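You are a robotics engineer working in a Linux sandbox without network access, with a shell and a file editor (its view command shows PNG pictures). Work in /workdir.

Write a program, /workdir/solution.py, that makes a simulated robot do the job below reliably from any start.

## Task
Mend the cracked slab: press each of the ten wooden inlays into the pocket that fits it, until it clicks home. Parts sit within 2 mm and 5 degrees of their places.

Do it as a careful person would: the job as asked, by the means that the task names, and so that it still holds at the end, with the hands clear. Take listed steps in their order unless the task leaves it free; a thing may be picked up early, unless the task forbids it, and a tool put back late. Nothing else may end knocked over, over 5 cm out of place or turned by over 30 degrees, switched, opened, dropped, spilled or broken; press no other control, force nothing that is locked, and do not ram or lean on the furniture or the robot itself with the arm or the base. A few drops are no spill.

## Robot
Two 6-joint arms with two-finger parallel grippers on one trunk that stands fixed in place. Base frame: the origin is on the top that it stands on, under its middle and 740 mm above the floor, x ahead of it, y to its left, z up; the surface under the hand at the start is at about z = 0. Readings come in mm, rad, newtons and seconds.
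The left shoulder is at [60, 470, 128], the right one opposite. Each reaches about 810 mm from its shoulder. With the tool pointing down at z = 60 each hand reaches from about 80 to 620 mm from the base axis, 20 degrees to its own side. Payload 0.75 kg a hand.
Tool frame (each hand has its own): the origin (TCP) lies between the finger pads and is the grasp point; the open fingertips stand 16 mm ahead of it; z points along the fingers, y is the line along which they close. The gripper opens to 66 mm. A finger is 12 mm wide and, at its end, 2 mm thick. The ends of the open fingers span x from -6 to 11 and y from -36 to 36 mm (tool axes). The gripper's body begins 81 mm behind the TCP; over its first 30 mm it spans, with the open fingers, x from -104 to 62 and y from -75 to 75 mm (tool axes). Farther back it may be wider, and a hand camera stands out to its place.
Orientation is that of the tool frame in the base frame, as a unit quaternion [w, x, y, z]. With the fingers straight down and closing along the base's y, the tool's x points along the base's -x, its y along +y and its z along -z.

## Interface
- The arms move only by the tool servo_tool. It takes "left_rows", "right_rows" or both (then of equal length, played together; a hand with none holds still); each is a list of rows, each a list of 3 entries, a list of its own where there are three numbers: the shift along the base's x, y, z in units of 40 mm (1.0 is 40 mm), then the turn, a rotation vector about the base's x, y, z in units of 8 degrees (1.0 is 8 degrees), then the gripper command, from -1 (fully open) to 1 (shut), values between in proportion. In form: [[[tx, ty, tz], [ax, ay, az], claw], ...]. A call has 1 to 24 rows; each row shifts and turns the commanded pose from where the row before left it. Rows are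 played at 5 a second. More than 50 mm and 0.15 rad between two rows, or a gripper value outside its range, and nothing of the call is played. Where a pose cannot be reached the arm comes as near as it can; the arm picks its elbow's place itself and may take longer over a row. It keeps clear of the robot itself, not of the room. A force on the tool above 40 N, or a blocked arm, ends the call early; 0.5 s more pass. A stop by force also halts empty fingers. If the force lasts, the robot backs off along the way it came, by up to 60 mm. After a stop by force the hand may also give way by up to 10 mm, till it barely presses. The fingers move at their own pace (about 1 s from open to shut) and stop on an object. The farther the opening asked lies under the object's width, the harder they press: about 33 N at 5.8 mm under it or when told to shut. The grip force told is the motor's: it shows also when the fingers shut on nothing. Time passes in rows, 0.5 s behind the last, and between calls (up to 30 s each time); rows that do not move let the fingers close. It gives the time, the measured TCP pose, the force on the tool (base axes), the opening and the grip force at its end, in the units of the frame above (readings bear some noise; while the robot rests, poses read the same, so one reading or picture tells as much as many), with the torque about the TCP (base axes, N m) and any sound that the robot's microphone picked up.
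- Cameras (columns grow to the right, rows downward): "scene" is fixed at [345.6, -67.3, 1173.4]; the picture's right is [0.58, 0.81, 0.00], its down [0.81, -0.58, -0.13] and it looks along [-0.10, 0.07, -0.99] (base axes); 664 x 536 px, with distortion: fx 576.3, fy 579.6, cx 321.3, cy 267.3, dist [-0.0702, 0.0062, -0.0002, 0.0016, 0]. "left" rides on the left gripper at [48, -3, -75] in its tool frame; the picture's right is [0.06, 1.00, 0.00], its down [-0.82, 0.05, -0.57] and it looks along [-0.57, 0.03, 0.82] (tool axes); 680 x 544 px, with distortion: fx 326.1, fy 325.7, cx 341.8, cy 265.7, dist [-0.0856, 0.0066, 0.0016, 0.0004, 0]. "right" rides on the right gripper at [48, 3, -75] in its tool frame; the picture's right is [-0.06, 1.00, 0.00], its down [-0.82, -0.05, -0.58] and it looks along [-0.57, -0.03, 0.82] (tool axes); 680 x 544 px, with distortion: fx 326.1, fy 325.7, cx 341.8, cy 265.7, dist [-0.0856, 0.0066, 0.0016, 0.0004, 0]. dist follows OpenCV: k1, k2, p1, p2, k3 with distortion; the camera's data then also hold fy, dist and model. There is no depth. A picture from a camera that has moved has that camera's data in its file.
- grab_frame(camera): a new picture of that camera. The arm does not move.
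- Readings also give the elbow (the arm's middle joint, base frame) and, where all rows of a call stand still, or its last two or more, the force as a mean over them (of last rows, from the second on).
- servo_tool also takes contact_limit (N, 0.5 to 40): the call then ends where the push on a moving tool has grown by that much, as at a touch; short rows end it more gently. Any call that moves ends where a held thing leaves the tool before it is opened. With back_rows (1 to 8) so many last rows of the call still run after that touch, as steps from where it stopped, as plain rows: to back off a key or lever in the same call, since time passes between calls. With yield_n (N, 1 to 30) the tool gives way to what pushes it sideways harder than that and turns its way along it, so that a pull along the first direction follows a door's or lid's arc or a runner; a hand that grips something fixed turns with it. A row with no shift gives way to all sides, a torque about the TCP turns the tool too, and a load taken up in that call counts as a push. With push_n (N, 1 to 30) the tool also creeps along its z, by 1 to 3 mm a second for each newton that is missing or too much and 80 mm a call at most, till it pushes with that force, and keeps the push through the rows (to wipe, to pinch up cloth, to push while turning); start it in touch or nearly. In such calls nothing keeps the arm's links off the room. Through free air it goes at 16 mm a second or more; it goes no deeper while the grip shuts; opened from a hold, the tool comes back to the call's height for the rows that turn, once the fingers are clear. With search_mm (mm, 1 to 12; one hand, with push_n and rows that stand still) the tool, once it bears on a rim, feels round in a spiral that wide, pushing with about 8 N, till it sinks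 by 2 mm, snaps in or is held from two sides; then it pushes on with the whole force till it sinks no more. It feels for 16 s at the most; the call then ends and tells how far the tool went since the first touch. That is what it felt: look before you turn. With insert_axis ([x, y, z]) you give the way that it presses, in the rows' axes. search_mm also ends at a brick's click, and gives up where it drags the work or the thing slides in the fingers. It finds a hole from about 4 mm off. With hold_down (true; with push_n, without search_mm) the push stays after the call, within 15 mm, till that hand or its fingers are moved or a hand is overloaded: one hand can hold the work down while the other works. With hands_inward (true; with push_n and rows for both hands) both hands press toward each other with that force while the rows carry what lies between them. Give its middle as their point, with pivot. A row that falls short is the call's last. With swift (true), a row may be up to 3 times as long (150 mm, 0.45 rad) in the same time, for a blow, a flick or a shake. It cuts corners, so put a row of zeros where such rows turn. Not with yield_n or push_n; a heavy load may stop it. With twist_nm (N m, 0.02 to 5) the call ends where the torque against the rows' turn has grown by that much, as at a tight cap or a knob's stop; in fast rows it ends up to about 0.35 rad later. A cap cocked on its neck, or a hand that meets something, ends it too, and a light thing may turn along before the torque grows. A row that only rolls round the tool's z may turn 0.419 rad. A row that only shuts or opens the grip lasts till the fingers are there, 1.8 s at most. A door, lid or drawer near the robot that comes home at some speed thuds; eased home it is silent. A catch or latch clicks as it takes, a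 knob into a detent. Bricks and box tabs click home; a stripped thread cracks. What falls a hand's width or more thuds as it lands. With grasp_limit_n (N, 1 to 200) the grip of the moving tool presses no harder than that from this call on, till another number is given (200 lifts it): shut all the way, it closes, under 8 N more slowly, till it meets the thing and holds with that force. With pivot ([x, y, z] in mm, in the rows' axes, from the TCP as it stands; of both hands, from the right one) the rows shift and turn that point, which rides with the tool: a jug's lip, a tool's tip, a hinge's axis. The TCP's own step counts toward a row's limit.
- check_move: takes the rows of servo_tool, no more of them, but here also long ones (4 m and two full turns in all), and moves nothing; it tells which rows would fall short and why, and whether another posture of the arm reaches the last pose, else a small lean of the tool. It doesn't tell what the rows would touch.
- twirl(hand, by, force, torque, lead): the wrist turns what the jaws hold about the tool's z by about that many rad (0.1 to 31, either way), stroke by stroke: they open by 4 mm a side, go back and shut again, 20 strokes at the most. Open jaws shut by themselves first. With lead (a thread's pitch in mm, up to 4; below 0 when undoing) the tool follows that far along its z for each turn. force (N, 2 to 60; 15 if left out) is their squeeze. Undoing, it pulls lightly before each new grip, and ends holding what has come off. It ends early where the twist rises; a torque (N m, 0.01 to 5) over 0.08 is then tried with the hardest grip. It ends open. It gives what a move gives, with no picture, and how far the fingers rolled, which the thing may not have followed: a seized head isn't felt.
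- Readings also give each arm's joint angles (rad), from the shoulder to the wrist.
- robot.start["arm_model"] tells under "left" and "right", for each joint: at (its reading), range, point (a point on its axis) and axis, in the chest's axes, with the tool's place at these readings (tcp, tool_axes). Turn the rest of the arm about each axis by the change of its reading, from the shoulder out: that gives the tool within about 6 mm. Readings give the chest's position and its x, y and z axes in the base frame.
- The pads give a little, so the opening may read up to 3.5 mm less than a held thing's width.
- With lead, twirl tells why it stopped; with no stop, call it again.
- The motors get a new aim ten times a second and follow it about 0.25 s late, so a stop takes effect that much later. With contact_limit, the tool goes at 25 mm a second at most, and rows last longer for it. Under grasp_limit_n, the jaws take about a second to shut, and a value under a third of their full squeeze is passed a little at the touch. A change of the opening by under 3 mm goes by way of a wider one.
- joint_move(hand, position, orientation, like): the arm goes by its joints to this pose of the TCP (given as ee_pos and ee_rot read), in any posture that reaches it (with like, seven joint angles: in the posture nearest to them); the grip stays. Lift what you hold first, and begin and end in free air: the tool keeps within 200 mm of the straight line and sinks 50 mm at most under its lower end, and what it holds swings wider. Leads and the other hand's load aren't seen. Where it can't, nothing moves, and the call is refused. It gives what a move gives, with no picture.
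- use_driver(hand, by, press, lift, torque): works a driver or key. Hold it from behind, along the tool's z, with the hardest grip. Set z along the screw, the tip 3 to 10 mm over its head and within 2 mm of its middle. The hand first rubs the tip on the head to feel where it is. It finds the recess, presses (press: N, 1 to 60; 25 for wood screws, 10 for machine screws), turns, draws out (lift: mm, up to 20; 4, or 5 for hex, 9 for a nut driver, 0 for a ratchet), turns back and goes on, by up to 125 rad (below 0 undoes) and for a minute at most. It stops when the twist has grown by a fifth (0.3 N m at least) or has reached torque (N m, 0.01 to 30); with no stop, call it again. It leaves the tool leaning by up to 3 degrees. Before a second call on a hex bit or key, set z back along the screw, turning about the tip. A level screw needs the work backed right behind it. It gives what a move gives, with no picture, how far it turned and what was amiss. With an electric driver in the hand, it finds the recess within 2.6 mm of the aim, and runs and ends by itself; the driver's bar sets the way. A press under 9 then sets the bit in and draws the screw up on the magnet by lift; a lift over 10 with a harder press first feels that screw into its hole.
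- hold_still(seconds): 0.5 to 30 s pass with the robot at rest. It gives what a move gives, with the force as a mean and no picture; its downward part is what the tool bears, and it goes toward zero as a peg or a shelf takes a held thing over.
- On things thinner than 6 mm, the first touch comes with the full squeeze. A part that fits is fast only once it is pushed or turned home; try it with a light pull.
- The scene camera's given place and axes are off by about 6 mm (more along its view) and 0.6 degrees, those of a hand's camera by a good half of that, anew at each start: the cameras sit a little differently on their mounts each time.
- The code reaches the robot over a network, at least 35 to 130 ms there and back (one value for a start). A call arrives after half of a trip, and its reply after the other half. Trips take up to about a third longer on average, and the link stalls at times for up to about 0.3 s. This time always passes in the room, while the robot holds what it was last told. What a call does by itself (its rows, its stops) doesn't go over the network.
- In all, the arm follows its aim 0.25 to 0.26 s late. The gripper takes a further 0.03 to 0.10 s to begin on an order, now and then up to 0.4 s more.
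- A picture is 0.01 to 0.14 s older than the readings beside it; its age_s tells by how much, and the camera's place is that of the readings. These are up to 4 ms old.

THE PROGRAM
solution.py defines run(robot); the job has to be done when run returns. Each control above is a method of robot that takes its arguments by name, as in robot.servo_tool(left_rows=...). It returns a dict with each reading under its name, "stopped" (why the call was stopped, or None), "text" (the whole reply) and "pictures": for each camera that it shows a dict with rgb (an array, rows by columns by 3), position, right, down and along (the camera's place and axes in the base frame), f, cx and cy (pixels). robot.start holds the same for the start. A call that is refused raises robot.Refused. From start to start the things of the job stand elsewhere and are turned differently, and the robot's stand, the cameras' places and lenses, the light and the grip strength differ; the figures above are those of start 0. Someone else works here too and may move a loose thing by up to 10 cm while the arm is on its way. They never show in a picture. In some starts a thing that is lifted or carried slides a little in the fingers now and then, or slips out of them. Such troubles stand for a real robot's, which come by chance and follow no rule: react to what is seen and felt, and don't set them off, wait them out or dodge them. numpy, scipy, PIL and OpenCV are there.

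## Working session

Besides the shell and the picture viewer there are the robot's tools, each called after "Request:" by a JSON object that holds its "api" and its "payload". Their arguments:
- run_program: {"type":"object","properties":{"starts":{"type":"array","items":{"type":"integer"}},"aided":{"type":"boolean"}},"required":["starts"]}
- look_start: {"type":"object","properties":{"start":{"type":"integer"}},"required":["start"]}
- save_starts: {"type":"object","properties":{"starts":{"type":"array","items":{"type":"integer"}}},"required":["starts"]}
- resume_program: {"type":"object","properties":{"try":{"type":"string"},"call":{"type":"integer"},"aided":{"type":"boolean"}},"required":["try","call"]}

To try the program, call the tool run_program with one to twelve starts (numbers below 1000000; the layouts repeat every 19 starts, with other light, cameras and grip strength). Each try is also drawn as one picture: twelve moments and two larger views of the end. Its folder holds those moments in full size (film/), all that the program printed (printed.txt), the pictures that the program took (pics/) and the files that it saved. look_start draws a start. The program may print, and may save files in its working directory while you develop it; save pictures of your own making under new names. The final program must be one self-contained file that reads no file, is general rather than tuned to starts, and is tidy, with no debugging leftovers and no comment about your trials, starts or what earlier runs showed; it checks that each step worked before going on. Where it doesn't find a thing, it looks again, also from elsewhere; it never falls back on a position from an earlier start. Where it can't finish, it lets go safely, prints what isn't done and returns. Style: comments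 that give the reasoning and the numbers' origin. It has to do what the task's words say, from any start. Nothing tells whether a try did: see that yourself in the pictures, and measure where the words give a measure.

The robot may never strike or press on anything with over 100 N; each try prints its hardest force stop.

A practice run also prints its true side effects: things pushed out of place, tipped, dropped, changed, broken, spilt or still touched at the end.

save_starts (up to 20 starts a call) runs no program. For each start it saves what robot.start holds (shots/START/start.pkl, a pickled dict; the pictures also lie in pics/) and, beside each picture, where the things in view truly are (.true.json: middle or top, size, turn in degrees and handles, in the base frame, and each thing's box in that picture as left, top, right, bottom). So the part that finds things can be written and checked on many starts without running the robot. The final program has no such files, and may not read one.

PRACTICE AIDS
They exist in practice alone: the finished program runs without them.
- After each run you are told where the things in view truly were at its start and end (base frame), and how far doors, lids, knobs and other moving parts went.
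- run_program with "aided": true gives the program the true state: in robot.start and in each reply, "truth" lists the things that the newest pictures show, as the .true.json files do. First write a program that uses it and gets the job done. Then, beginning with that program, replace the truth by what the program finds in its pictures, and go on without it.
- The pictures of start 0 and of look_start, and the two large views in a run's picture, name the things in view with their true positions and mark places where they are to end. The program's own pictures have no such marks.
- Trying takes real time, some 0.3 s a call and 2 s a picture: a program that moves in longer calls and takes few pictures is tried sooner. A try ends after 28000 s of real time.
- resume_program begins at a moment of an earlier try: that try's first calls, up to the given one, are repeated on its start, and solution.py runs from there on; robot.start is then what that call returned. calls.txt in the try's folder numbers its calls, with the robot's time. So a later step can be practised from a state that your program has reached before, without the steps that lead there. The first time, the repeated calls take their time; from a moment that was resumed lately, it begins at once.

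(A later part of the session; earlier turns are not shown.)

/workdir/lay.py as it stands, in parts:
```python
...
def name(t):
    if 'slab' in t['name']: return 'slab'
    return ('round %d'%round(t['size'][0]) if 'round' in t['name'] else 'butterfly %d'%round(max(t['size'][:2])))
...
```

Request:
{"api": "run_program", "payload": {"starts": [2000,2001,2002,2003,2004,2005,2006,2007,2008,2009,2010,2011]}}

```text
start 2000: the program ran to its end; ended at 662 s after 409 calls; force stops 0; side effects: none; picture: runs/038_start2000/film.png
truly, at the start (base frame, mm): butterfly inlay middle [504.0, -486.0, 11.0], turned -153.0 degrees; butterfly inlay middle [128.0, 62.0, 11.0], turned -135.0 degrees; butterfly inlay middle [360.0, 232.0, 11.0], turned -144.0 degrees; butterfly inlay middle [190.0, -14.0, 11.0], turned 79.0 degrees; butterfly inlay middle [253.0, 259.0, 11.0], turned 109.0 degrees; butterfly inlay middle [447.0, -365.0, 11.0], turned -132.0 degrees; butterfly inlay middle [406.0, 325.0, 11.0], turned -41.0 degrees; round inlay middle [592.0, -69.0, 11.0], turned 118.0 degrees; round inlay middle [392.0, -489.0, 11.0], turned -43.0 degrees; round inlay middle [338.0, -295.0, 11.0], turned -87.0 degrees; cracked slab middle [368.0, -50.0, 15.0], turned -90.0 degrees
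truly, at the end (base frame, mm): butterfly inlay middle [373.0, 135.0, 29.0], turned 90.0 degrees; butterfly inlay middle [357.0, 80.0, 29.0], turned 90.0 degrees; butterfly inlay middle [364.0, 26.0, 29.0], turned -90.0 degrees; butterfly inlay middle [365.0, -26.0, 29.0], turned 90.0 degrees; butterfly inlay middle [380.0, -78.0, 29.0], turned -90.0 degrees; butterfly inlay middle [371.0, -130.0, 29.0], turned 90.0 degrees; butterfly inlay middle [370.0, -178.0, 29.0], turned -91.0 degrees; round inlay middle [410.0, -232.0, 29.0], turned -11.0 degrees; round inlay middle [328.0, -226.0, 29.0], turned -38.0 degrees; round inlay middle [432.0, -28.0, 29.0], turned -95.0 degrees
Trying again: the butterfly 56 is not where it was
Trying again: the round 16 has slid in the fingers
All ten inlays are home.

start 2001: the program ran to its end; ended at 508 s after 345 calls; force stops 0; side effects: none; picture: runs/038_start2001/film.png
truly, at the start (base frame, mm): butterfly inlay middle [559.0, -90.0, 11.0], turned 91.0 degrees; butterfly inlay middle [447.0, 230.0, 11.0], turned 106.0 degrees; butterfly inlay middle [162.0, 6.0, 11.0], turned 116.0 degrees; butterfly inlay middle [122.0, -171.0, 11.0], turned -11.0 degrees; butterfly inlay middle [413.0, 358.0, 11.0], turned 122.0 degrees; butterfly inlay middle [269.0, -468.0, 11.0], turned -121.0 degrees; butterfly inlay middle [344.0, 187.0, 11.0], turned 9.0 degrees; round inlay middle [133.0, 161.0, 11.0], turned -56.0 degrees; round inlay middle [307.0, -396.0, 11.0], turned -41.0 degrees; round inlay middle [513.0, -314.0, 11.0], turned 171.0 degrees; cracked slab middle [318.0, -100.0, 15.0], turned -90.0 degrees
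truly, at the end (base frame, mm): butterfly inlay middle [323.0, 85.0, 29.0], turned 90.0 degrees; butterfly inlay middle [307.0, 30.0, 29.0], turned -90.0 degrees; butterfly inlay middle [314.0, -24.0, 29.0], turned -90.0 degrees; butterfly inlay middle [315.0, -76.0, 29.0], turned -90.0 degrees; butterfly inlay middle [330.0, -128.0, 29.0], turned -90.0 degrees; butterfly inlay middle [320.0, -180.0, 29.0], turned -90.0 degrees; butterfly inlay middle [320.0, -228.0, 29.0], turned 90.0 degrees; round inlay middle [359.0, -282.0, 29.0], turned -149.0 degrees; round inlay middle [277.0, -276.0, 29.0], turned -41.0 degrees; round inlay middle [382.0, -78.0, 29.0], turned 78.0 degrees; cracked slab middle [318.0, -100.0, 15.0], turned -90.0 degrees
Trying again: the round 30 has slid in the fingers
All ten inlays are home.

start 2002: the program ran to its end; ended at 602 s after 383 calls; force stops 0; side effects: none; picture: runs/038_start2002/film.png
truly, at the start (base frame, mm): butterfly inlay middle [186.0, -237.0, 11.0], turned -126.0 degrees; butterfly inlay middle [103.0, 4.0, 11.0], turned 130.0 degrees; butterfly inlay middle [258.0, 230.0, 11.0], turned 4.0 degrees; butterfly inlay middle [598.0, -108.0, 11.0], turned -45.0 degrees; butterfly inlay middle [96.0, 151.0, 11.0], turned -170.0 degrees; butterfly inlay middle [264.0, -384.0, 11.0], turned 94.0 degrees; butterfly inlay middle [533.0, 202.0, 11.0], turned 105.0 degrees; round inlay middle [429.0, 235.0, 11.0], turned 126.0 degrees; round inlay middle [443.0, -319.0, 11.0], turned -94.0 degrees; round inlay middle [559.0, -200.0, 11.0], turned 126.0 degrees; cracked slab middle [368.0, -50.0, 15.0], turned -90.0 degrees
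truly, at the end (base frame, mm): butterfly inlay middle [375.0, 133.0, 29.0], turned 90.0 degrees; butterfly inlay middle [358.0, 78.0, 29.0], turned 89.0 degrees; butterfly inlay middle [365.0, 24.0, 29.0], turned 90.0 degrees; butterfly inlay middle [366.0, -28.0, 29.0], turned -90.0 degrees; butterfly inlay middle [381.0, -80.0, 29.0], turned 90.0 degrees; butterfly inlay middle [371.0, -132.0, 29.0], turned 89.0 degrees; butterfly inlay middle [370.0, -180.0, 29.0], turned -91.0 degrees; round inlay middle [409.0, -234.0, 29.0], turned 123.0 degrees; round inlay middle [327.0, -227.0, 29.0], turned -95.0 degrees; round inlay middle [433.0, -30.0, 29.0], turned 146.0 degrees
Trying again: stopped in row 13 (right hand): the held thing left the tool; the commanded pose is now the measured one
All ten inlays are home.

start 2003: the program ran to its end; ended at 518 s after 346 calls; force stops 0; side effects: none; picture: runs/038_start2003/film.png
truly, at the start (base frame, mm): butterfly inlay middle [106.0, -244.0, 11.0], turned -31.0 degrees; butterfly inlay middle [143.0, 173.0, 11.0], turned -106.0 degrees; butterfly inlay middle [327.0, 308.0, 11.0], turned -162.0 degrees; butterfly inlay middle [328.0, -320.0, 11.0], turned -123.0 degrees; butterfly inlay middle [147.0, 250.0, 11.0], turned 14.0 degrees; butterfly inlay middle [501.0, -99.0, 11.0], turned 133.0 degrees; butterfly inlay middle [592.0, 181.0, 11.0], turned -127.0 degrees; round inlay middle [93.0, 79.0, 11.0], turned 13.0 degrees; round inlay middle [440.0, -276.0, 11.0], turned 126.0 degrees; round inlay middle [91.0, -1.0, 11.0], turned 73.0 degrees; cracked slab middle [318.0, 0.0, 15.0], turned -90.0 degrees
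truly, at the end (base frame, mm): butterfly inlay middle [324.0, 183.0, 29.0], turned -90.0 degrees; butterfly inlay middle [308.0, 128.0, 29.0], turned 90.0 degrees; butterfly inlay middle [316.0, 74.0, 29.0], turned 90.0 degrees; butterfly inlay middle [317.0, 22.0, 29.0], turned -90.0 degrees; butterfly inlay middle [332.0, -30.0, 29.0], turned -90.0 degrees; butterfly inlay middle [323.0, -82.0, 29.0], turned 90.0 degrees; butterfly inlay middle [322.0, -130.0, 29.0], turned 90.0 degrees; round inlay middle [362.0, -184.0, 29.0], turned 73.0 degrees; round inlay middle [280.0, -178.0, 29.0], turned 127.0 degrees; round inlay middle [384.0, 20.0, 29.0], turned -131.0 degrees
All ten inlays are home.

start 2004: the program ran to its end; ended at 564 s after 361 calls; force stops 0; side effects: none; picture: runs/038_start2004/film.png
truly, at the start (base frame, mm): butterfly inlay middle [167.0, -207.0, 11.0], turned 3.0 degrees; butterfly inlay middle [601.0, 55.0, 11.0], turned 127.0 degrees; butterfly inlay middle [355.0, 394.0, 11.0], turned -172.0 degrees; butterfly inlay middle [111.0, -334.0, 11.0], turned -175.0 degrees; butterfly inlay middle [505.0, 249.0, 11.0], turned 5.0 degrees; butterfly inlay middle [487.0, -219.0, 11.0], turned -166.0 degrees; butterfly inlay middle [528.0, -1.0, 11.0], turned 93.0 degrees; round inlay middle [136.0, -111.0, 11.0], turned -73.0 degrees; round inlay middle [537.0, -315.0, 11.0], turned -144.0 degrees; round inlay middle [185.0, -387.0, 11.0], turned 99.0 degrees; cracked slab middle [318.0, -100.0, 15.0], turned -90.0 degrees
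truly, at the end (base frame, mm): butterfly inlay middle [323.0, 85.0, 29.0], turned -90.0 degrees; butterfly inlay middle [307.0, 30.0, 29.0], turned 90.0 degrees; butterfly inlay middle [314.0, -24.0, 29.0], turned -90.0 degrees; butterfly inlay middle [315.0, -76.0, 29.0], turned 90.0 degrees; butterfly inlay middle [330.0, -128.0, 29.0], turned -90.0 degrees; butterfly inlay middle [321.0, -180.0, 29.0], turned 90.0 degrees; butterfly inlay middle [320.0, -228.0, 29.0], turned 90.0 degrees; round inlay middle [360.0, -282.0, 29.0], turned -68.0 degrees; round inlay middle [278.0, -276.0, 29.0], turned -145.0 degrees; round inlay middle [382.0, -78.0, 29.0], turned -107.0 degrees; cracked slab middle [318.0, -100.0, 15.0], turned -90.0 degrees
Trying again: the round 22 is not where it was
All ten inlays are home.

start 2005: the program ran to its end; ended at 634 s after 413 calls; force stops 0; side effects: none; picture: runs/038_start2005/film.png
truly, at the start (base frame, mm): butterfly inlay middle [599.0, -198.0, 11.0], turned -119.0 degrees; butterfly inlay middle [319.0, 353.0, 11.0], turned 82.0 degrees; butterfly inlay middle [386.0, 452.0, 11.0], turned 83.0 degrees; butterfly inlay middle [126.0, -97.0, 11.0], turned -137.0 degrees; butterfly inlay middle [535.0, 37.0, 11.0], turned 64.0 degrees; butterfly inlay middle [440.0, -356.0, 11.0], turned 144.0 degrees; butterfly inlay middle [153.0, -43.0, 11.0], turned 99.0 degrees; round inlay middle [527.0, 145.0, 11.0], turned 54.0 degrees; round inlay middle [400.0, -458.0, 11.0], turned 34.0 degrees; round inlay middle [253.0, -330.0, 11.0], turned 68.0 degrees; cracked slab middle [368.0, -50.0, 15.0], turned -90.0 degrees
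truly, at the end (base frame, mm): butterfly inlay middle [373.0, 135.0, 29.0], turned -90.0 degrees; butterfly inlay middle [357.0, 80.0, 29.0], turned -90.0 degrees; butterfly inlay middle [364.0, 26.0, 29.0], turned -90.0 degrees; butterfly inlay middle [365.0, -26.0, 29.0], turned 90.0 degrees; butterfly inlay middle [380.0, -78.0, 29.0], turned 90.0 degrees; butterfly inlay middle [371.0, -130.0, 29.0], turned 89.0 degrees; butterfly inlay middle [370.0, -178.0, 29.0], turned 91.0 degrees; round inlay middle [410.0, -232.0, 29.0], turned 105.0 degrees; round inlay middle [328.0, -226.0, 29.0], turned 39.0 degrees; round inlay middle [432.0, -28.0, 29.0], turned 119.0 degrees
Trying again: the round 16 has slid in the fingers
All ten inlays are home.

start 2006: the program ran to its end; ended at 665 s after 402 calls; force stops 0; side effects: none; picture: runs/038_start2006/film.png
truly, at the start (base frame, mm): butterfly inlay middle [495.0, -445.0, 11.0], turned -52.0 degrees; butterfly inlay middle [152.0, 184.0, 11.0], turned 65.0 degrees; butterfly inlay middle [539.0, 408.0, 11.0], turned -46.0 degrees; butterfly inlay middle [241.0, -196.0, 11.0], turned -2.0 degrees; butterfly inlay middle [154.0, 315.0, 11.0], turned -129.0 degrees; butterfly inlay middle [641.0, -142.0, 11.0], turned -137.0 degrees; butterfly inlay middle [274.0, 270.0, 11.0], turned 69.0 degrees; round inlay middle [441.0, 363.0, 11.0], turned -25.0 degrees; round inlay middle [183.0, -224.0, 11.0], turned 90.0 degrees; round inlay middle [385.0, -578.0, 11.0], turned 82.0 degrees; cracked slab middle [368.0, -50.0, 15.0], turned -90.0 degrees
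truly, at the end (base frame, mm): butterfly inlay middle [374.0, 134.0, 29.0], turned -90.0 degrees; butterfly inlay middle [358.0, 79.0, 29.0], turned -90.0 degrees; butterfly inlay middle [365.0, 25.0, 29.0], turned 90.0 degrees; butterfly inlay middle [366.0, -27.0, 29.0], turned -90.0 degrees; butterfly inlay middle [381.0, -79.0, 29.0], turned -90.0 degrees; butterfly inlay middle [371.0, -131.0, 29.0], turned 89.0 degrees; butterfly inlay middle [370.0, -179.0, 29.0], turned -90.0 degrees; round inlay middle [410.0, -233.0, 29.0], turned -32.0 degrees; round inlay middle [328.0, -226.0, 29.0], turned 92.0 degrees; round inlay middle [433.0, -29.0, 29.0], turned -44.0 degrees
Trying again: the round 16 has slid in the fingers
Trying again: the round 30 is not where it was
All ten inlays are home.

start 2007: the program ran to its end; ended at 682 s after 420 calls; force stops 0; side effects: none; picture: runs/038_start2007/film.png
truly, at the start (base frame, mm): butterfly inlay middle [479.0, -256.0, 11.0], turned -46.0 degrees; butterfly inlay middle [83.0, 292.0, 11.0], turned 176.0 degrees; butterfly inlay middle [416.0, 394.0, 11.0], turned 129.0 degrees; butterfly inlay middle [282.0, -271.0, 11.0], turned -170.0 degrees; butterfly inlay middle [477.0, 130.0, 11.0], turned -38.0 degrees; butterfly inlay middle [260.0, -177.0, 11.0], turned 12.0 degrees; butterfly inlay middle [552.0, 546.0, 11.0], turned -6.0 degrees; round inlay middle [280.0, 514.0, 11.0], turned 135.0 degrees; round inlay middle [85.0, 14.0, 11.0], turned -50.0 degrees; round inlay middle [442.0, -62.0, 11.0], turned 54.0 degrees; cracked slab middle [318.0, 100.0, 15.0], turned -90.0 degrees
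truly, at the end (base frame, mm): butterfly inlay middle [323.0, 285.0, 29.0], turned -90.0 degrees; butterfly inlay middle [307.0, 230.0, 29.0], turned -90.0 degrees; butterfly inlay middle [314.0, 176.0, 29.0], turned 90.0 degrees; butterfly inlay middle [315.0, 124.0, 29.0], turned 90.0 degrees; butterfly inlay middle [330.0, 72.0, 29.0], turned -90.0 degrees; butterfly inlay middle [321.0, 20.0, 29.0], turned 90.0 degrees; butterfly inlay middle [320.0, -28.0, 29.0], turned 90.0 degrees; round inlay middle [360.0, -82.0, 29.0], turned -121.0 degrees; round inlay middle [278.0, -76.0, 29.0], turned 42.0 degrees; round inlay middle [382.0, 122.0, 29.0], turned 115.0 degrees; cracked slab middle [318.0, 100.0, 15.0], turned -90.0 degrees
Trying again: the butterfly 64 has slid in the fingers
Trying again: the butterfly 40 is not where it was
All ten inlays are home.

start 2008: the program ran to its end; ended at 592 s after 380 calls; force stops 0; side effects: none; picture: runs/038_start2008/film.png
truly, at the start (base frame, mm): butterfly inlay middle [387.0, -325.0, 11.0], turned 40.0 degrees; butterfly inlay middle [305.0, 393.0, 11.0], turned -103.0 degrees; butterfly inlay middle [407.0, 305.0, 11.0], turned 103.0 degrees; butterfly inlay middle [91.0, -258.0, 11.0], turned -168.0 degrees; butterfly inlay middle [489.0, 71.0, 11.0], turned 23.0 degrees; butterfly inlay middle [275.0, -351.0, 11.0], turned -102.0 degrees; butterfly inlay middle [106.0, 256.0, 11.0], turned -53.0 degrees; round inlay middle [515.0, 253.0, 11.0], turned -23.0 degrees; round inlay middle [69.0, -145.0, 11.0], turned -159.0 degrees; round inlay middle [495.0, -345.0, 11.0], turned 178.0 degrees; cracked slab middle [318.0, 0.0, 15.0], turned -90.0 degrees
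truly, at the end (base frame, mm): butterfly inlay middle [323.0, 185.0, 29.0], turned -90.0 degrees; butterfly inlay middle [307.0, 130.0, 29.0], turned -90.0 degrees; butterfly inlay middle [314.0, 76.0, 29.0], turned 90.0 degrees; butterfly inlay middle [315.0, 24.0, 29.0], turned -90.0 degrees; butterfly inlay middle [330.0, -28.0, 29.0], turned 90.0 degrees; butterfly inlay middle [321.0, -80.0, 29.0], turned 90.0 degrees; butterfly inlay middle [320.0, -128.0, 29.0], turned -90.0 degrees; round inlay middle [360.0, -182.0, 29.0], turned -59.0 degrees; round inlay middle [278.0, -176.0, 29.0], turned -160.0 degrees; round inlay middle [382.0, 22.0, 29.0], turned -153.0 degrees
Trying again: the round 16 has slid in the fingers
All ten inlays are home.

start 2009: the program ran to its end; ended at 514 s after 334 calls; force stops 0; side effects: none; picture: runs/038_start2009/film.png
truly, at the start (base frame, mm): butterfly inlay middle [429.0, -340.0, 11.0], turned 2.0 degrees; butterfly inlay middle [220.0, 437.0, 11.0], turned 112.0 degrees; butterfly inlay middle [457.0, 403.0, 11.0], turned 9.0 degrees; butterfly inlay middle [266.0, -248.0, 11.0], turned 34.0 degrees; butterfly inlay middle [367.0, 365.0, 11.0], turned 5.0 degrees; butterfly inlay middle [139.0, -316.0, 11.0], turned 108.0 degrees; butterfly inlay middle [168.0, 355.0, 11.0], turned 31.0 degrees; round inlay middle [76.0, 121.0, 11.0], turned -5.0 degrees; round inlay middle [211.0, -49.0, 11.0], turned 37.0 degrees; round inlay middle [521.0, -360.0, 11.0], turned 1.0 degrees; cracked slab middle [368.0, 50.0, 15.0], turned -90.0 degrees
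truly, at the end (base frame, mm): butterfly inlay middle [373.0, 235.0, 29.0], turned -90.0 degrees; butterfly inlay middle [357.0, 180.0, 29.0], turned 90.0 degrees; butterfly inlay middle [364.0, 126.0, 29.0], turned -90.0 degrees; butterfly inlay middle [365.0, 74.0, 29.0], turned -90.0 degrees; butterfly inlay middle [381.0, 22.0, 29.0], turned 90.0 degrees; butterfly inlay middle [371.0, -30.0, 29.0], turned -90.0 degrees; butterfly inlay middle [370.0, -78.0, 29.0], turned -90.0 degrees; round inlay middle [410.0, -132.0, 29.0], turned -105.0 degrees; round inlay middle [328.0, -126.0, 29.0], turned 40.0 degrees; round inlay middle [432.0, 72.0, 29.0], turned 166.0 degrees
All ten inlays are home.

start 2010: the program ran to its end; ended at 540 s after 347 calls; force stops 0; side effects: none; picture: runs/038_start2010/film.png
truly, at the start (base frame, mm): butterfly inlay middle [551.0, -68.0, 11.0], turned -167.0 degrees; butterfly inlay middle [165.0, 274.0, 11.0], turned -81.0 degrees; butterfly inlay middle [272.0, 265.0, 11.0], turned 12.0 degrees; butterfly inlay middle [338.0, -318.0, 11.0], turned 59.0 degrees; butterfly inlay middle [541.0, 89.0, 11.0], turned 67.0 degrees; butterfly inlay middle [440.0, -342.0, 11.0], turned -71.0 degrees; butterfly inlay middle [360.0, 239.0, 11.0], turned 75.0 degrees; round inlay middle [122.0, 65.0, 11.0], turned 69.0 degrees; round inlay middle [185.0, -159.0, 11.0], turned 171.0 degrees; round inlay middle [218.0, -6.0, 11.0], turned -3.0 degrees; cracked slab middle [368.0, -50.0, 15.0], turned -90.0 degrees
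truly, at the end (base frame, mm): butterfly inlay middle [373.0, 135.0, 29.0], turned 90.0 degrees; butterfly inlay middle [357.0, 80.0, 29.0], turned -90.0 degrees; butterfly inlay middle [364.0, 26.0, 29.0], turned 90.0 degrees; butterfly inlay middle [365.0, -26.0, 29.0], turned 90.0 degrees; butterfly inlay middle [380.0, -78.0, 29.0], turned 90.0 degrees; butterfly inlay middle [371.0, -130.0, 29.0], turned -90.0 degrees; butterfly inlay middle [370.0, -178.0, 29.0], turned -90.0 degrees; round inlay middle [410.0, -232.0, 29.0], turned -34.0 degrees; round inlay middle [328.0, -226.0, 29.0], turned 171.0 degrees; round inlay middle [432.0, -28.0, 29.0], turned -115.0 degrees
All ten inlays are home.

start 2011: the program ran to its end; ended at 504 s after 349 calls; force stops 0; side effects: none; picture: runs/038_start2011/film.png
truly, at the start (base frame, mm): butterfly inlay middle [155.0, -268.0, 11.0], turned 29.0 degrees; butterfly inlay middle [116.0, 150.0, 11.0], turned -32.0 degrees; butterfly inlay middle [223.0, 365.0, 11.0], turned -137.0 degrees; butterfly inlay middle [188.0, 52.0, 11.0], turned -163.0 degrees; butterfly inlay middle [528.0, 155.0, 11.0], turned 7.0 degrees; butterfly inlay middle [435.0, -270.0, 11.0], turned -84.0 degrees; butterfly inlay middle [465.0, 377.0, 11.0], turned 7.0 degrees; round inlay middle [358.0, 500.0, 11.0], turned 66.0 degrees; round inlay middle [223.0, -269.0, 11.0], turned 86.0 degrees; round inlay middle [539.0, 52.0, 11.0], turned -13.0 degrees; cracked slab middle [368.0, 50.0, 15.0], turned -90.0 degrees
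truly, at the end (base frame, mm): butterfly inlay middle [374.0, 233.0, 29.0], turned -90.0 degrees; butterfly inlay middle [358.0, 178.0, 29.0], turned -90.0 degrees; butterfly inlay middle [366.0, 124.0, 29.0], turned -90.0 degrees; butterfly inlay middle [367.0, 72.0, 29.0], turned -89.0 degrees; butterfly inlay middle [382.0, 20.0, 29.0], turned 90.0 degrees; butterfly inlay middle [373.0, -32.0, 29.0], turned 90.0 degrees; butterfly inlay middle [372.0, -80.0, 29.0], turned 90.0 degrees; round inlay middle [412.0, -134.0, 29.0], turned 81.0 degrees; round inlay middle [330.0, -128.0, 29.0], turned 94.0 degrees; round inlay middle [434.0, 70.0, 29.0], turned 35.0 degrees
All ten inlays are home.
```

Request:
{"api": "run_program", "payload": {"starts": [2012,2013,2014,2015,2016,2017,2018]}}

```text
start 2012: the program ran to its end; ended at 704 s after 459 calls; force stops 0; side effects: none; picture: runs/039_start2012/film.png
truly, at the start (base frame, mm): butterfly inlay middle [408.0, -370.0, 11.0], turned 114.0 degrees; butterfly inlay middle [177.0, 158.0, 11.0], turned 137.0 degrees; butterfly inlay middle [594.0, 329.0, 11.0], turned -62.0 degrees; butterfly inlay middle [148.0, 67.0, 11.0], turned 142.0 degrees; butterfly inlay middle [513.0, 247.0, 11.0], turned 172.0 degrees; butterfly inlay middle [569.0, -235.0, 11.0], turned 108.0 degrees; butterfly inlay middle [383.0, 323.0, 11.0], turned 123.0 degrees; round inlay middle [203.0, 319.0, 11.0], turned 93.0 degrees; round inlay middle [392.0, -292.0, 11.0], turned 165.0 degrees; round inlay middle [267.0, -361.0, 11.0], turned 69.0 degrees; cracked slab middle [368.0, 50.0, 15.0], turned -90.0 degrees
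truly, at the end (base frame, mm): butterfly inlay middle [367.0, 236.0, 29.0], turned 91.0 degrees; butterfly inlay middle [352.0, 181.0, 29.0], turned 90.0 degrees; butterfly inlay middle [360.0, 127.0, 29.0], turned 91.0 degrees; butterfly inlay middle [362.0, 75.0, 29.0], turned 91.0 degrees; butterfly inlay middle [378.0, 23.0, 29.0], turned -89.0 degrees; butterfly inlay middle [370.0, -29.0, 29.0], turned 91.0 degrees; butterfly inlay middle [370.0, -77.0, 29.0], turned -89.0 degrees; round inlay middle [410.0, -130.0, 29.0], turned 128.0 degrees; round inlay middle [328.0, -125.0, 29.0], turned 171.0 degrees; round inlay middle [429.0, 74.0, 29.0], turned -134.0 degrees
Trying again: stopped in row 9 (left hand): the held thing left the tool; the commanded pose is now the measured one
All ten inlays are home.

start 2013: the program ran to its end; ended at 749 s after 446 calls; force stops 0; side effects: none; picture: runs/039_start2013/film.png
truly, at the start (base frame, mm): butterfly inlay middle [50.0, -273.0, 11.0], turned 171.0 degrees; butterfly inlay middle [62.0, 185.0, 11.0], turned -122.0 degrees; butterfly inlay middle [359.0, 480.0, 11.0], turned 120.0 degrees; butterfly inlay middle [216.0, -300.0, 11.0], turned -62.0 degrees; butterfly inlay middle [223.0, 379.0, 11.0], turned 141.0 degrees; butterfly inlay middle [449.0, -262.0, 11.0], turned -10.0 degrees; butterfly inlay middle [66.0, 89.0, 11.0], turned 29.0 degrees; round inlay middle [270.0, 295.0, 11.0], turned 143.0 degrees; round inlay middle [447.0, -326.0, 11.0], turned 0.0 degrees; round inlay middle [399.0, -246.0, 11.0], turned 125.0 degrees; cracked slab middle [318.0, 0.0, 15.0], turned -90.0 degrees
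truly, at the end (base frame, mm): butterfly inlay middle [326.0, 184.0, 29.0], turned 90.0 degrees; butterfly inlay middle [309.0, 129.0, 29.0], turned 89.0 degrees; butterfly inlay middle [317.0, 75.0, 29.0], turned 90.0 degrees; butterfly inlay middle [317.0, 23.0, 29.0], turned 90.0 degrees; butterfly inlay middle [332.0, -29.0, 29.0], turned -91.0 degrees; butterfly inlay middle [323.0, -81.0, 29.0], turned -90.0 degrees; butterfly inlay middle [322.0, -129.0, 29.0], turned 90.0 degrees; round inlay middle [362.0, -183.0, 29.0], turned 117.0 degrees; round inlay middle [280.0, -177.0, 29.0], turned 8.0 degrees; round inlay middle [384.0, 21.0, 29.0], turned 36.0 degrees
Trying again: the round 16 has slid in the fingers
Trying again: the round 16 does not go into its pocket
Trying again: the round 16 has slid in the fingers
Trying again: the butterfly 88 has slid in the fingers
All ten inlays are home.

start 2014: the program ran to its end; ended at 524 s after 337 calls; force stops 0; side effects: none; picture: runs/039_start2014/film.png
truly, at the start (base frame, mm): butterfly inlay middle [300.0, -306.0, 11.0], turned 79.0 degrees; butterfly inlay middle [375.0, 494.0, 11.0], turned -77.0 degrees; butterfly inlay middle [368.0, 394.0, 11.0], turned 138.0 degrees; butterfly inlay middle [163.0, 23.0, 11.0], turned 138.0 degrees; butterfly inlay middle [550.0, 137.0, 11.0], turned 86.0 degrees; butterfly inlay middle [240.0, -493.0, 11.0], turned -126.0 degrees; butterfly inlay middle [432.0, 291.0, 11.0], turned 178.0 degrees; round inlay middle [159.0, 89.0, 11.0], turned 60.0 degrees; round inlay middle [119.0, -188.0, 11.0], turned 9.0 degrees; round inlay middle [523.0, -78.0, 11.0], turned -71.0 degrees; cracked slab middle [318.0, 0.0, 15.0], turned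 -90.0 degrees
truly, at the end (base frame, mm): butterfly inlay middle [323.0, 185.0, 29.0], turned -90.0 degrees; butterfly inlay middle [307.0, 130.0, 29.0], turned -90.0 degrees; butterfly inlay middle [314.0, 76.0, 29.0], turned 90.0 degrees; butterfly inlay middle [315.0, 24.0, 29.0], turned -90.0 degrees; butterfly inlay middle [330.0, -28.0, 29.0], turned 90.0 degrees; butterfly inlay middle [321.0, -80.0, 29.0], turned 90.0 degrees; butterfly inlay middle [320.0, -128.0, 29.0], turned -90.0 degrees; round inlay middle [360.0, -182.0, 29.0], turned 170.0 degrees; round inlay middle [278.0, -176.0, 29.0], turned 14.0 degrees; round inlay middle [382.0, 22.0, 29.0], turned -65.0 degrees
Trying again: the butterfly 56 has slipped out
Trying again: stopped in row 1 (right hand): the held thing left the tool; the commanded pose is now the measured one
All ten inlays are home.

start 2015: the program ran to its end; ended at 519 s after 358 calls; force stops 0; side effects: none; picture: runs/039_start2015/film.png
truly, at the start (base frame, mm): butterfly inlay middle [289.0, -440.0, 11.0], turned -41.0 degrees; butterfly inlay middle [234.0, 536.0, 11.0], turned 19.0 degrees; butterfly inlay middle [492.0, 93.0, 11.0], turned 101.0 degrees; butterfly inlay middle [127.0, -64.0, 11.0], turned 110.0 degrees; butterfly inlay middle [409.0, 353.0, 11.0], turned 133.0 degrees; butterfly inlay middle [384.0, -365.0, 11.0], turned -109.0 degrees; butterfly inlay middle [180.0, 295.0, 11.0], turned -164.0 degrees; round inlay middle [114.0, 116.0, 11.0], turned -10.0 degrees; round inlay middle [450.0, -259.0, 11.0], turned -126.0 degrees; round inlay middle [496.0, -45.0, 11.0], turned 82.0 degrees; cracked slab middle [318.0, 50.0, 15.0], turned -90.0 degrees
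truly, at the end (base frame, mm): butterfly inlay middle [323.0, 235.0, 29.0], turned -90.0 degrees; butterfly inlay middle [307.0, 180.0, 29.0], turned -90.0 degrees; butterfly inlay middle [314.0, 126.0, 29.0], turned -90.0 degrees; butterfly inlay middle [315.0, 74.0, 29.0], turned 90.0 degrees; butterfly inlay middle [330.0, 22.0, 29.0], turned -90.0 degrees; butterfly inlay middle [321.0, -30.0, 29.0], turned -90.0 degrees; butterfly inlay middle [320.0, -78.0, 29.0], turned 90.0 degrees; round inlay middle [360.0, -132.0, 29.0], turned -76.0 degrees; round inlay middle [278.0, -126.0, 29.0], turned -123.0 degrees; round inlay middle [382.0, 72.0, 29.0], turned 97.0 degrees
Trying again: the butterfly 72 is not where it was
Trying again: the round 30 has slid in the fingers
All ten inlays are home.

start 2016: the program ran to its end; ended at 596 s after 396 calls; force stops 0; side effects: none; picture: runs/039_start2016/film.png
truly, at the start (base frame, mm): butterfly inlay middle [451.0, -347.0, 11.0], turned -15.0 degrees; butterfly inlay middle [200.0, 201.0, 11.0], turned -75.0 degrees; butterfly inlay middle [377.0, 515.0, 11.0], turned -48.0 degrees; butterfly inlay middle [419.0, -174.0, 11.0], turned -107.0 degrees; butterfly inlay middle [272.0, 452.0, 11.0], turned 29.0 degrees; butterfly inlay middle [533.0, 197.0, 11.0], turned 25.0 degrees; butterfly inlay middle [584.0, 389.0, 11.0], turned -58.0 degrees; round inlay middle [418.0, 388.0, 11.0], turned 147.0 degrees; round inlay middle [655.0, -185.0, 11.0], turned 55.0 degrees; round inlay middle [235.0, 139.0, 11.0], turned -74.0 degrees; cracked slab middle [368.0, 100.0, 15.0], turned -90.0 degrees
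truly, at the end (base frame, mm): butterfly inlay middle [372.0, 286.0, 29.0], turned -90.0 degrees; butterfly inlay middle [356.0, 231.0, 29.0], turned 90.0 degrees; butterfly inlay middle [364.0, 177.0, 29.0], turned -90.0 degrees; butterfly inlay middle [365.0, 125.0, 29.0], turned 91.0 degrees; butterfly inlay middle [381.0, 73.0, 29.0], turned 90.0 degrees; butterfly inlay middle [371.0, 21.0, 29.0], turned 90.0 degrees; butterfly inlay middle [371.0, -27.0, 29.0], turned -90.0 degrees; round inlay middle [411.0, -81.0, 29.0], turned 83.0 degrees; round inlay middle [329.0, -75.0, 29.0], turned 25.0 degrees; round inlay middle [432.0, 123.0, 29.0], turned 24.0 degrees
Trying again: the butterfly 64 has slipped out
Trying again: stopped in row 1 (left hand): the held thing left the tool; the commanded pose is now the measured one
Trying again: the inlay is not where it was
All ten inlays are home.

start 2017: the program ran to its end; ended at 557 s after 357 calls; force stops 0; side effects: none; picture: runs/039_start2017/film.png
truly, at the start (base frame, mm): butterfly inlay middle [226.0, -440.0, 11.0], turned -122.0 degrees; butterfly inlay middle [259.0, 470.0, 11.0], turned -106.0 degrees; butterfly inlay middle [201.0, 293.0, 11.0], turned 168.0 degrees; butterfly inlay middle [425.0, -355.0, 11.0], turned 74.0 degrees; butterfly inlay middle [374.0, 328.0, 11.0], turned -83.0 degrees; butterfly inlay middle [501.0, -114.0, 11.0], turned -95.0 degrees; butterfly inlay middle [506.0, 88.0, 11.0], turned 13.0 degrees; round inlay middle [107.0, 166.0, 11.0], turned 13.0 degrees; round inlay middle [117.0, -237.0, 11.0], turned 174.0 degrees; round inlay middle [344.0, -449.0, 11.0], turned 54.0 degrees; cracked slab middle [318.0, 0.0, 15.0], turned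 -90.0 degrees
truly, at the end (base frame, mm): butterfly inlay middle [324.0, 187.0, 29.0], turned -90.0 degrees; butterfly inlay middle [308.0, 132.0, 29.0], turned -89.0 degrees; butterfly inlay middle [316.0, 78.0, 29.0], turned 90.0 degrees; butterfly inlay middle [317.0, 26.0, 29.0], turned 90.0 degrees; butterfly inlay middle [333.0, -26.0, 29.0], turned 91.0 degrees; butterfly inlay middle [324.0, -78.0, 29.0], turned 91.0 degrees; butterfly inlay middle [323.0, -126.0, 29.0], turned -89.0 degrees; round inlay middle [364.0, -179.0, 29.0], turned 87.0 degrees; round inlay middle [282.0, -174.0, 29.0], turned -180.0 degrees; round inlay middle [384.0, 25.0, 29.0], turned -79.0 degrees
All ten inlays are home.

start 2018: the program ran to its end; ended at 770 s after 478 calls; force stops 0; side effects: none; picture: runs/039_start2018/film.png
truly, at the start (base frame, mm): butterfly inlay middle [572.0, -122.0, 11.0], turned 67.0 degrees; butterfly inlay middle [126.0, 188.0, 11.0], turned -137.0 degrees; butterfly inlay middle [627.0, 69.0, 11.0], turned 111.0 degrees; butterfly inlay middle [208.0, -514.0, 11.0], turned -22.0 degrees; butterfly inlay middle [454.0, 356.0, 11.0], turned -1.0 degrees; butterfly inlay middle [420.0, -459.0, 11.0], turned 27.0 degrees; butterfly inlay middle [296.0, 231.0, 11.0], turned 108.0 degrees; round inlay middle [229.0, 243.0, 11.0], turned 88.0 degrees; round inlay middle [385.0, -396.0, 11.0], turned 10.0 degrees; round inlay middle [512.0, 34.0, 11.0], turned -13.0 degrees; cracked slab middle [368.0, -50.0, 15.0], turned -90.0 degrees
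truly, at the end (base frame, mm): butterfly inlay middle [373.0, 136.0, 29.0], turned 90.0 degrees; butterfly inlay middle [357.0, 81.0, 29.0], turned 91.0 degrees; butterfly inlay middle [365.0, 27.0, 29.0], turned 90.0 degrees; butterfly inlay middle [366.0, -25.0, 29.0], turned 90.0 degrees; butterfly inlay middle [381.0, -77.0, 29.0], turned 90.0 degrees; butterfly inlay middle [372.0, -129.0, 29.0], turned -90.0 degrees; butterfly inlay middle [371.0, -177.0, 29.0], turned 89.0 degrees; round inlay middle [411.0, -231.0, 29.0], turned 98.0 degrees; round inlay middle [329.0, -225.0, 29.0], turned 15.0 degrees; round inlay middle [433.0, -27.0, 29.0], turned -117.0 degrees
Trying again: the round 16 has slid in the fingers
Trying again: the round 16 has slid in the fingers
All ten inlays are home.
```

```bash
cd /workdir && cat ends.py && ls runs/039_start2014 && head -12 runs/039_start2014/calls.txt | cut -c1-200 && grep -c -i -E 'snap|click' runs/03[89]*/calls.txt | head -3; python ends.py 038_start2009 038_start2010 038_start2011 039_start2012 039_start2013 039_start2014 039_start2015 039_start2016 039_start2017 039_start2018
```

```text
"""the end views of some tries, side by side"""
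import sys,cv2,numpy as np
ims=[]
for d in sys.argv[1:]:
    im=cv2.imread(f'runs/{d}/film.png')[600:,:640].copy(); cv2.putText(im,d,(5,20),0,.6,(255,255,255),2); ims.append(im)
while len(ims)%2: ims.append(0*ims[0])
cv2.imwrite('v/a.png',np.vstack([np.hstack(ims[i:i+2]) for i in range(0,len(ims),2)]))
calls.txt
film
film.png
pics
printed.txt
solution.py
1 0.5 s grab_frame
2 4.5 s servo_tool
3 6.3 s servo_tool
4 6.4 s grab_frame
5 12.4 s servo_tool
6 12.5 s grab_frame
7 16.6 s servo_tool
8 16.6 s grab_frame
9 21.4 s servo_tool
10 21.4 s grab_frame
11 26.0 s servo_tool
12 29.4 s servo_tool
runs/038_start2000/calls.txt:0
runs/038_start2001/calls.txt:0
runs/038_start2002/calls.txt:0
```

View /workdir/v/a.png

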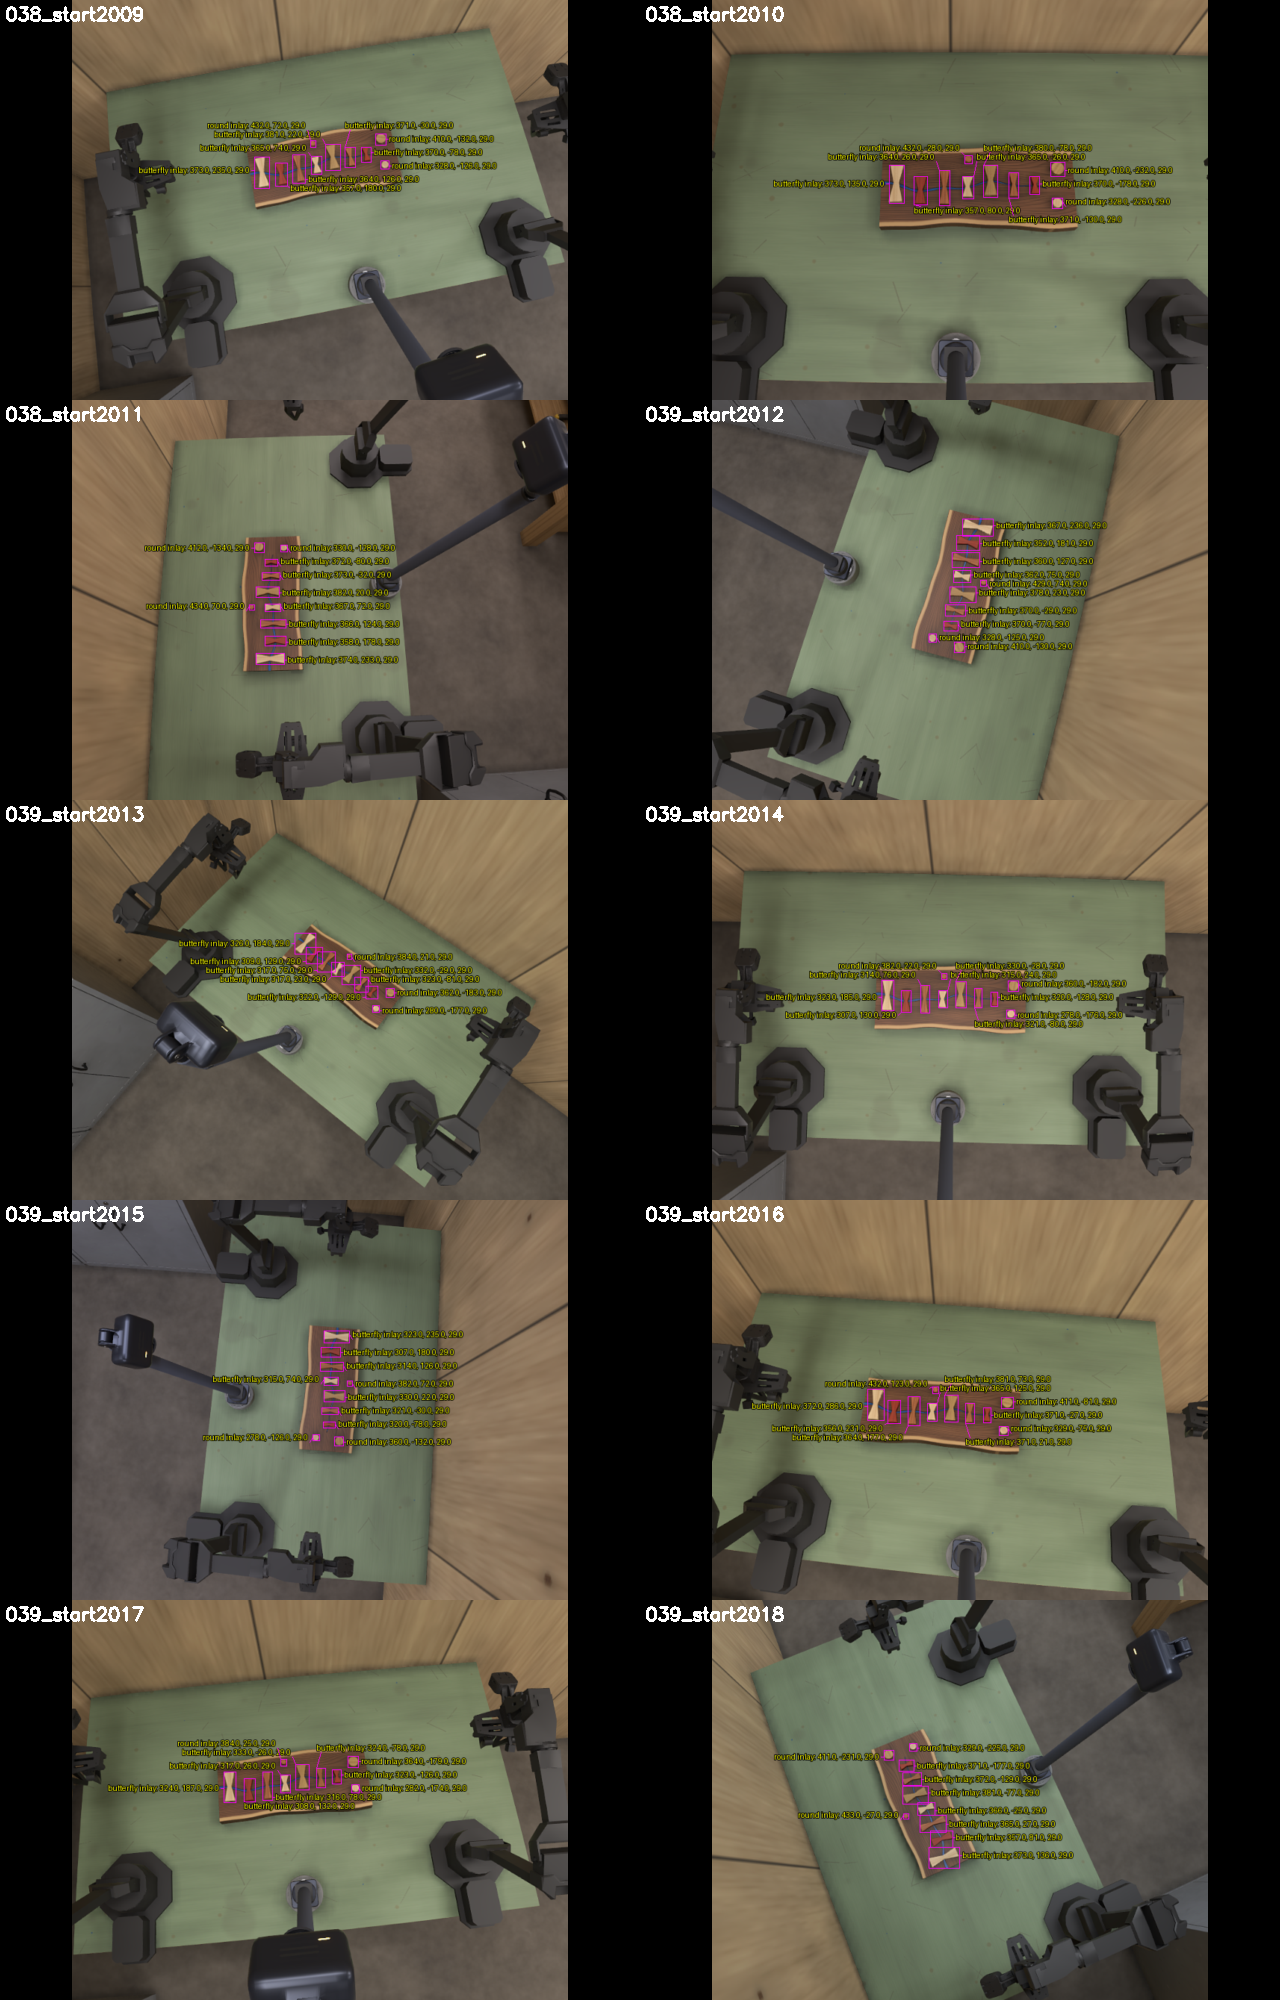

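```bash
cd /workdir && python - <<'EOF'
import numpy as np, final
# true end positions as printed (b88 b64 b80 b48 b72 b56 b40 r30 r22 r16)
E={2009:"373 235 357 180 364 126 365 74 381 22 371 -30 370 -78 410 -132 328 -126 432 72",
2010:"373 135 357 80 364 26 365 -26 380 -78 371 -130 370 -178 410 -232 328 -226 432 -28",
2011:"374 233 358 178 366 124 367 72 382 20 373 -32 372 -80 412 -134 330 -128 434 70",
2012:"367 236 352 181 360 127 362 75 378 23 370 -29 370 -77 410 -130 328 -125 429 74",
2013:"326 184 309 129 317 75 317 23 332 -29 323 -81 322 -129 362 -183 280 -177 384 21",
2014:"323 185 307 130 314 76 315 24 330 -28 321 -80 320 -128 360 -182 278 -176 382 22",
2015:"323 235 307 180 314 126 315 74 330 22 321 -30 320 -78 360 -132 278 -126 382 72",
2016:"372 286 356 231 364 177 365 125 381 73 371 21 371 -27 411 -81 329 -75 432 123",
2017:"324 187 308 132 316 78 317 26 333 -26 324 -78 323 -126 364 -179 282 -174 384 25",
2018:"373 136 357 81 365 27 366 -25 381 -77 372 -129 371 -177 411 -231 329 -225 433 -27"}
K={k.name[0]+k.name[-2:]:k.pocket for k in final.KINDS}
P=np.array([complex(*K[n]) for n in "b88 b64 b80 b48 b72 b56 b40 r30 r22 r16".split()]); P-=P.mean()
for s,t in E.items():
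    a=np.array(t.split(),float); Q=a[::2]+1j*a[1::2]; Q-=Q.mean(); r=(Q*P.conj()).sum(); r/=abs(r)
    print(s,'slab turned %.1f deg, worst miss %.1f mm'%(np.degrees(np.angle(r)),abs(Q-r*P).max()))
EOF
cmp solution.py final.py && cmp solution.py runs/039_start2018/solution.py && echo same; cat runs/03[89]*/printed.txt | sed -E 's/(butterfly|round) [0-9]+/X/; s/stopped in row.*held thing left.*/left the tool/' | sort | uniq -c; for d in runs/03[89]*; do grep -l -E 'left the tool|slipped' $d/printed.txt; done
```

```text
2009 slab turned -0.0 deg, worst miss 0.6 mm
2010 slab turned -0.0 deg, worst miss 0.3 mm
2011 slab turned 0.1 deg, worst miss 0.4 mm
2012 slab turned 0.9 deg, worst miss 0.5 mm
2013 slab turned -0.2 deg, worst miss 0.6 mm
2014 slab turned -0.0 deg, worst miss 0.3 mm
2015 slab turned -0.0 deg, worst miss 0.3 mm
2016 slab turned 0.3 deg, worst miss 0.4 mm
2017 slab turned 0.4 deg, worst miss 0.6 mm
2018 slab turned 0.1 deg, worst miss 0.4 mm
same
     19 All ten inlays are home.
      4 Trying again: left the tool
      1 Trying again: the X does not go into its pocket
     12 Trying again: the X has slid in the fingers
      2 Trying again: the X has slipped out
      5 Trying again: the X is not where it was
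      1 Trying again: the inlay is not where it was
runs/038_start2002/printed.txt
runs/039_start2012/printed.txt
runs/039_start2014/printed.txt
runs/039_start2016/printed.txt
```

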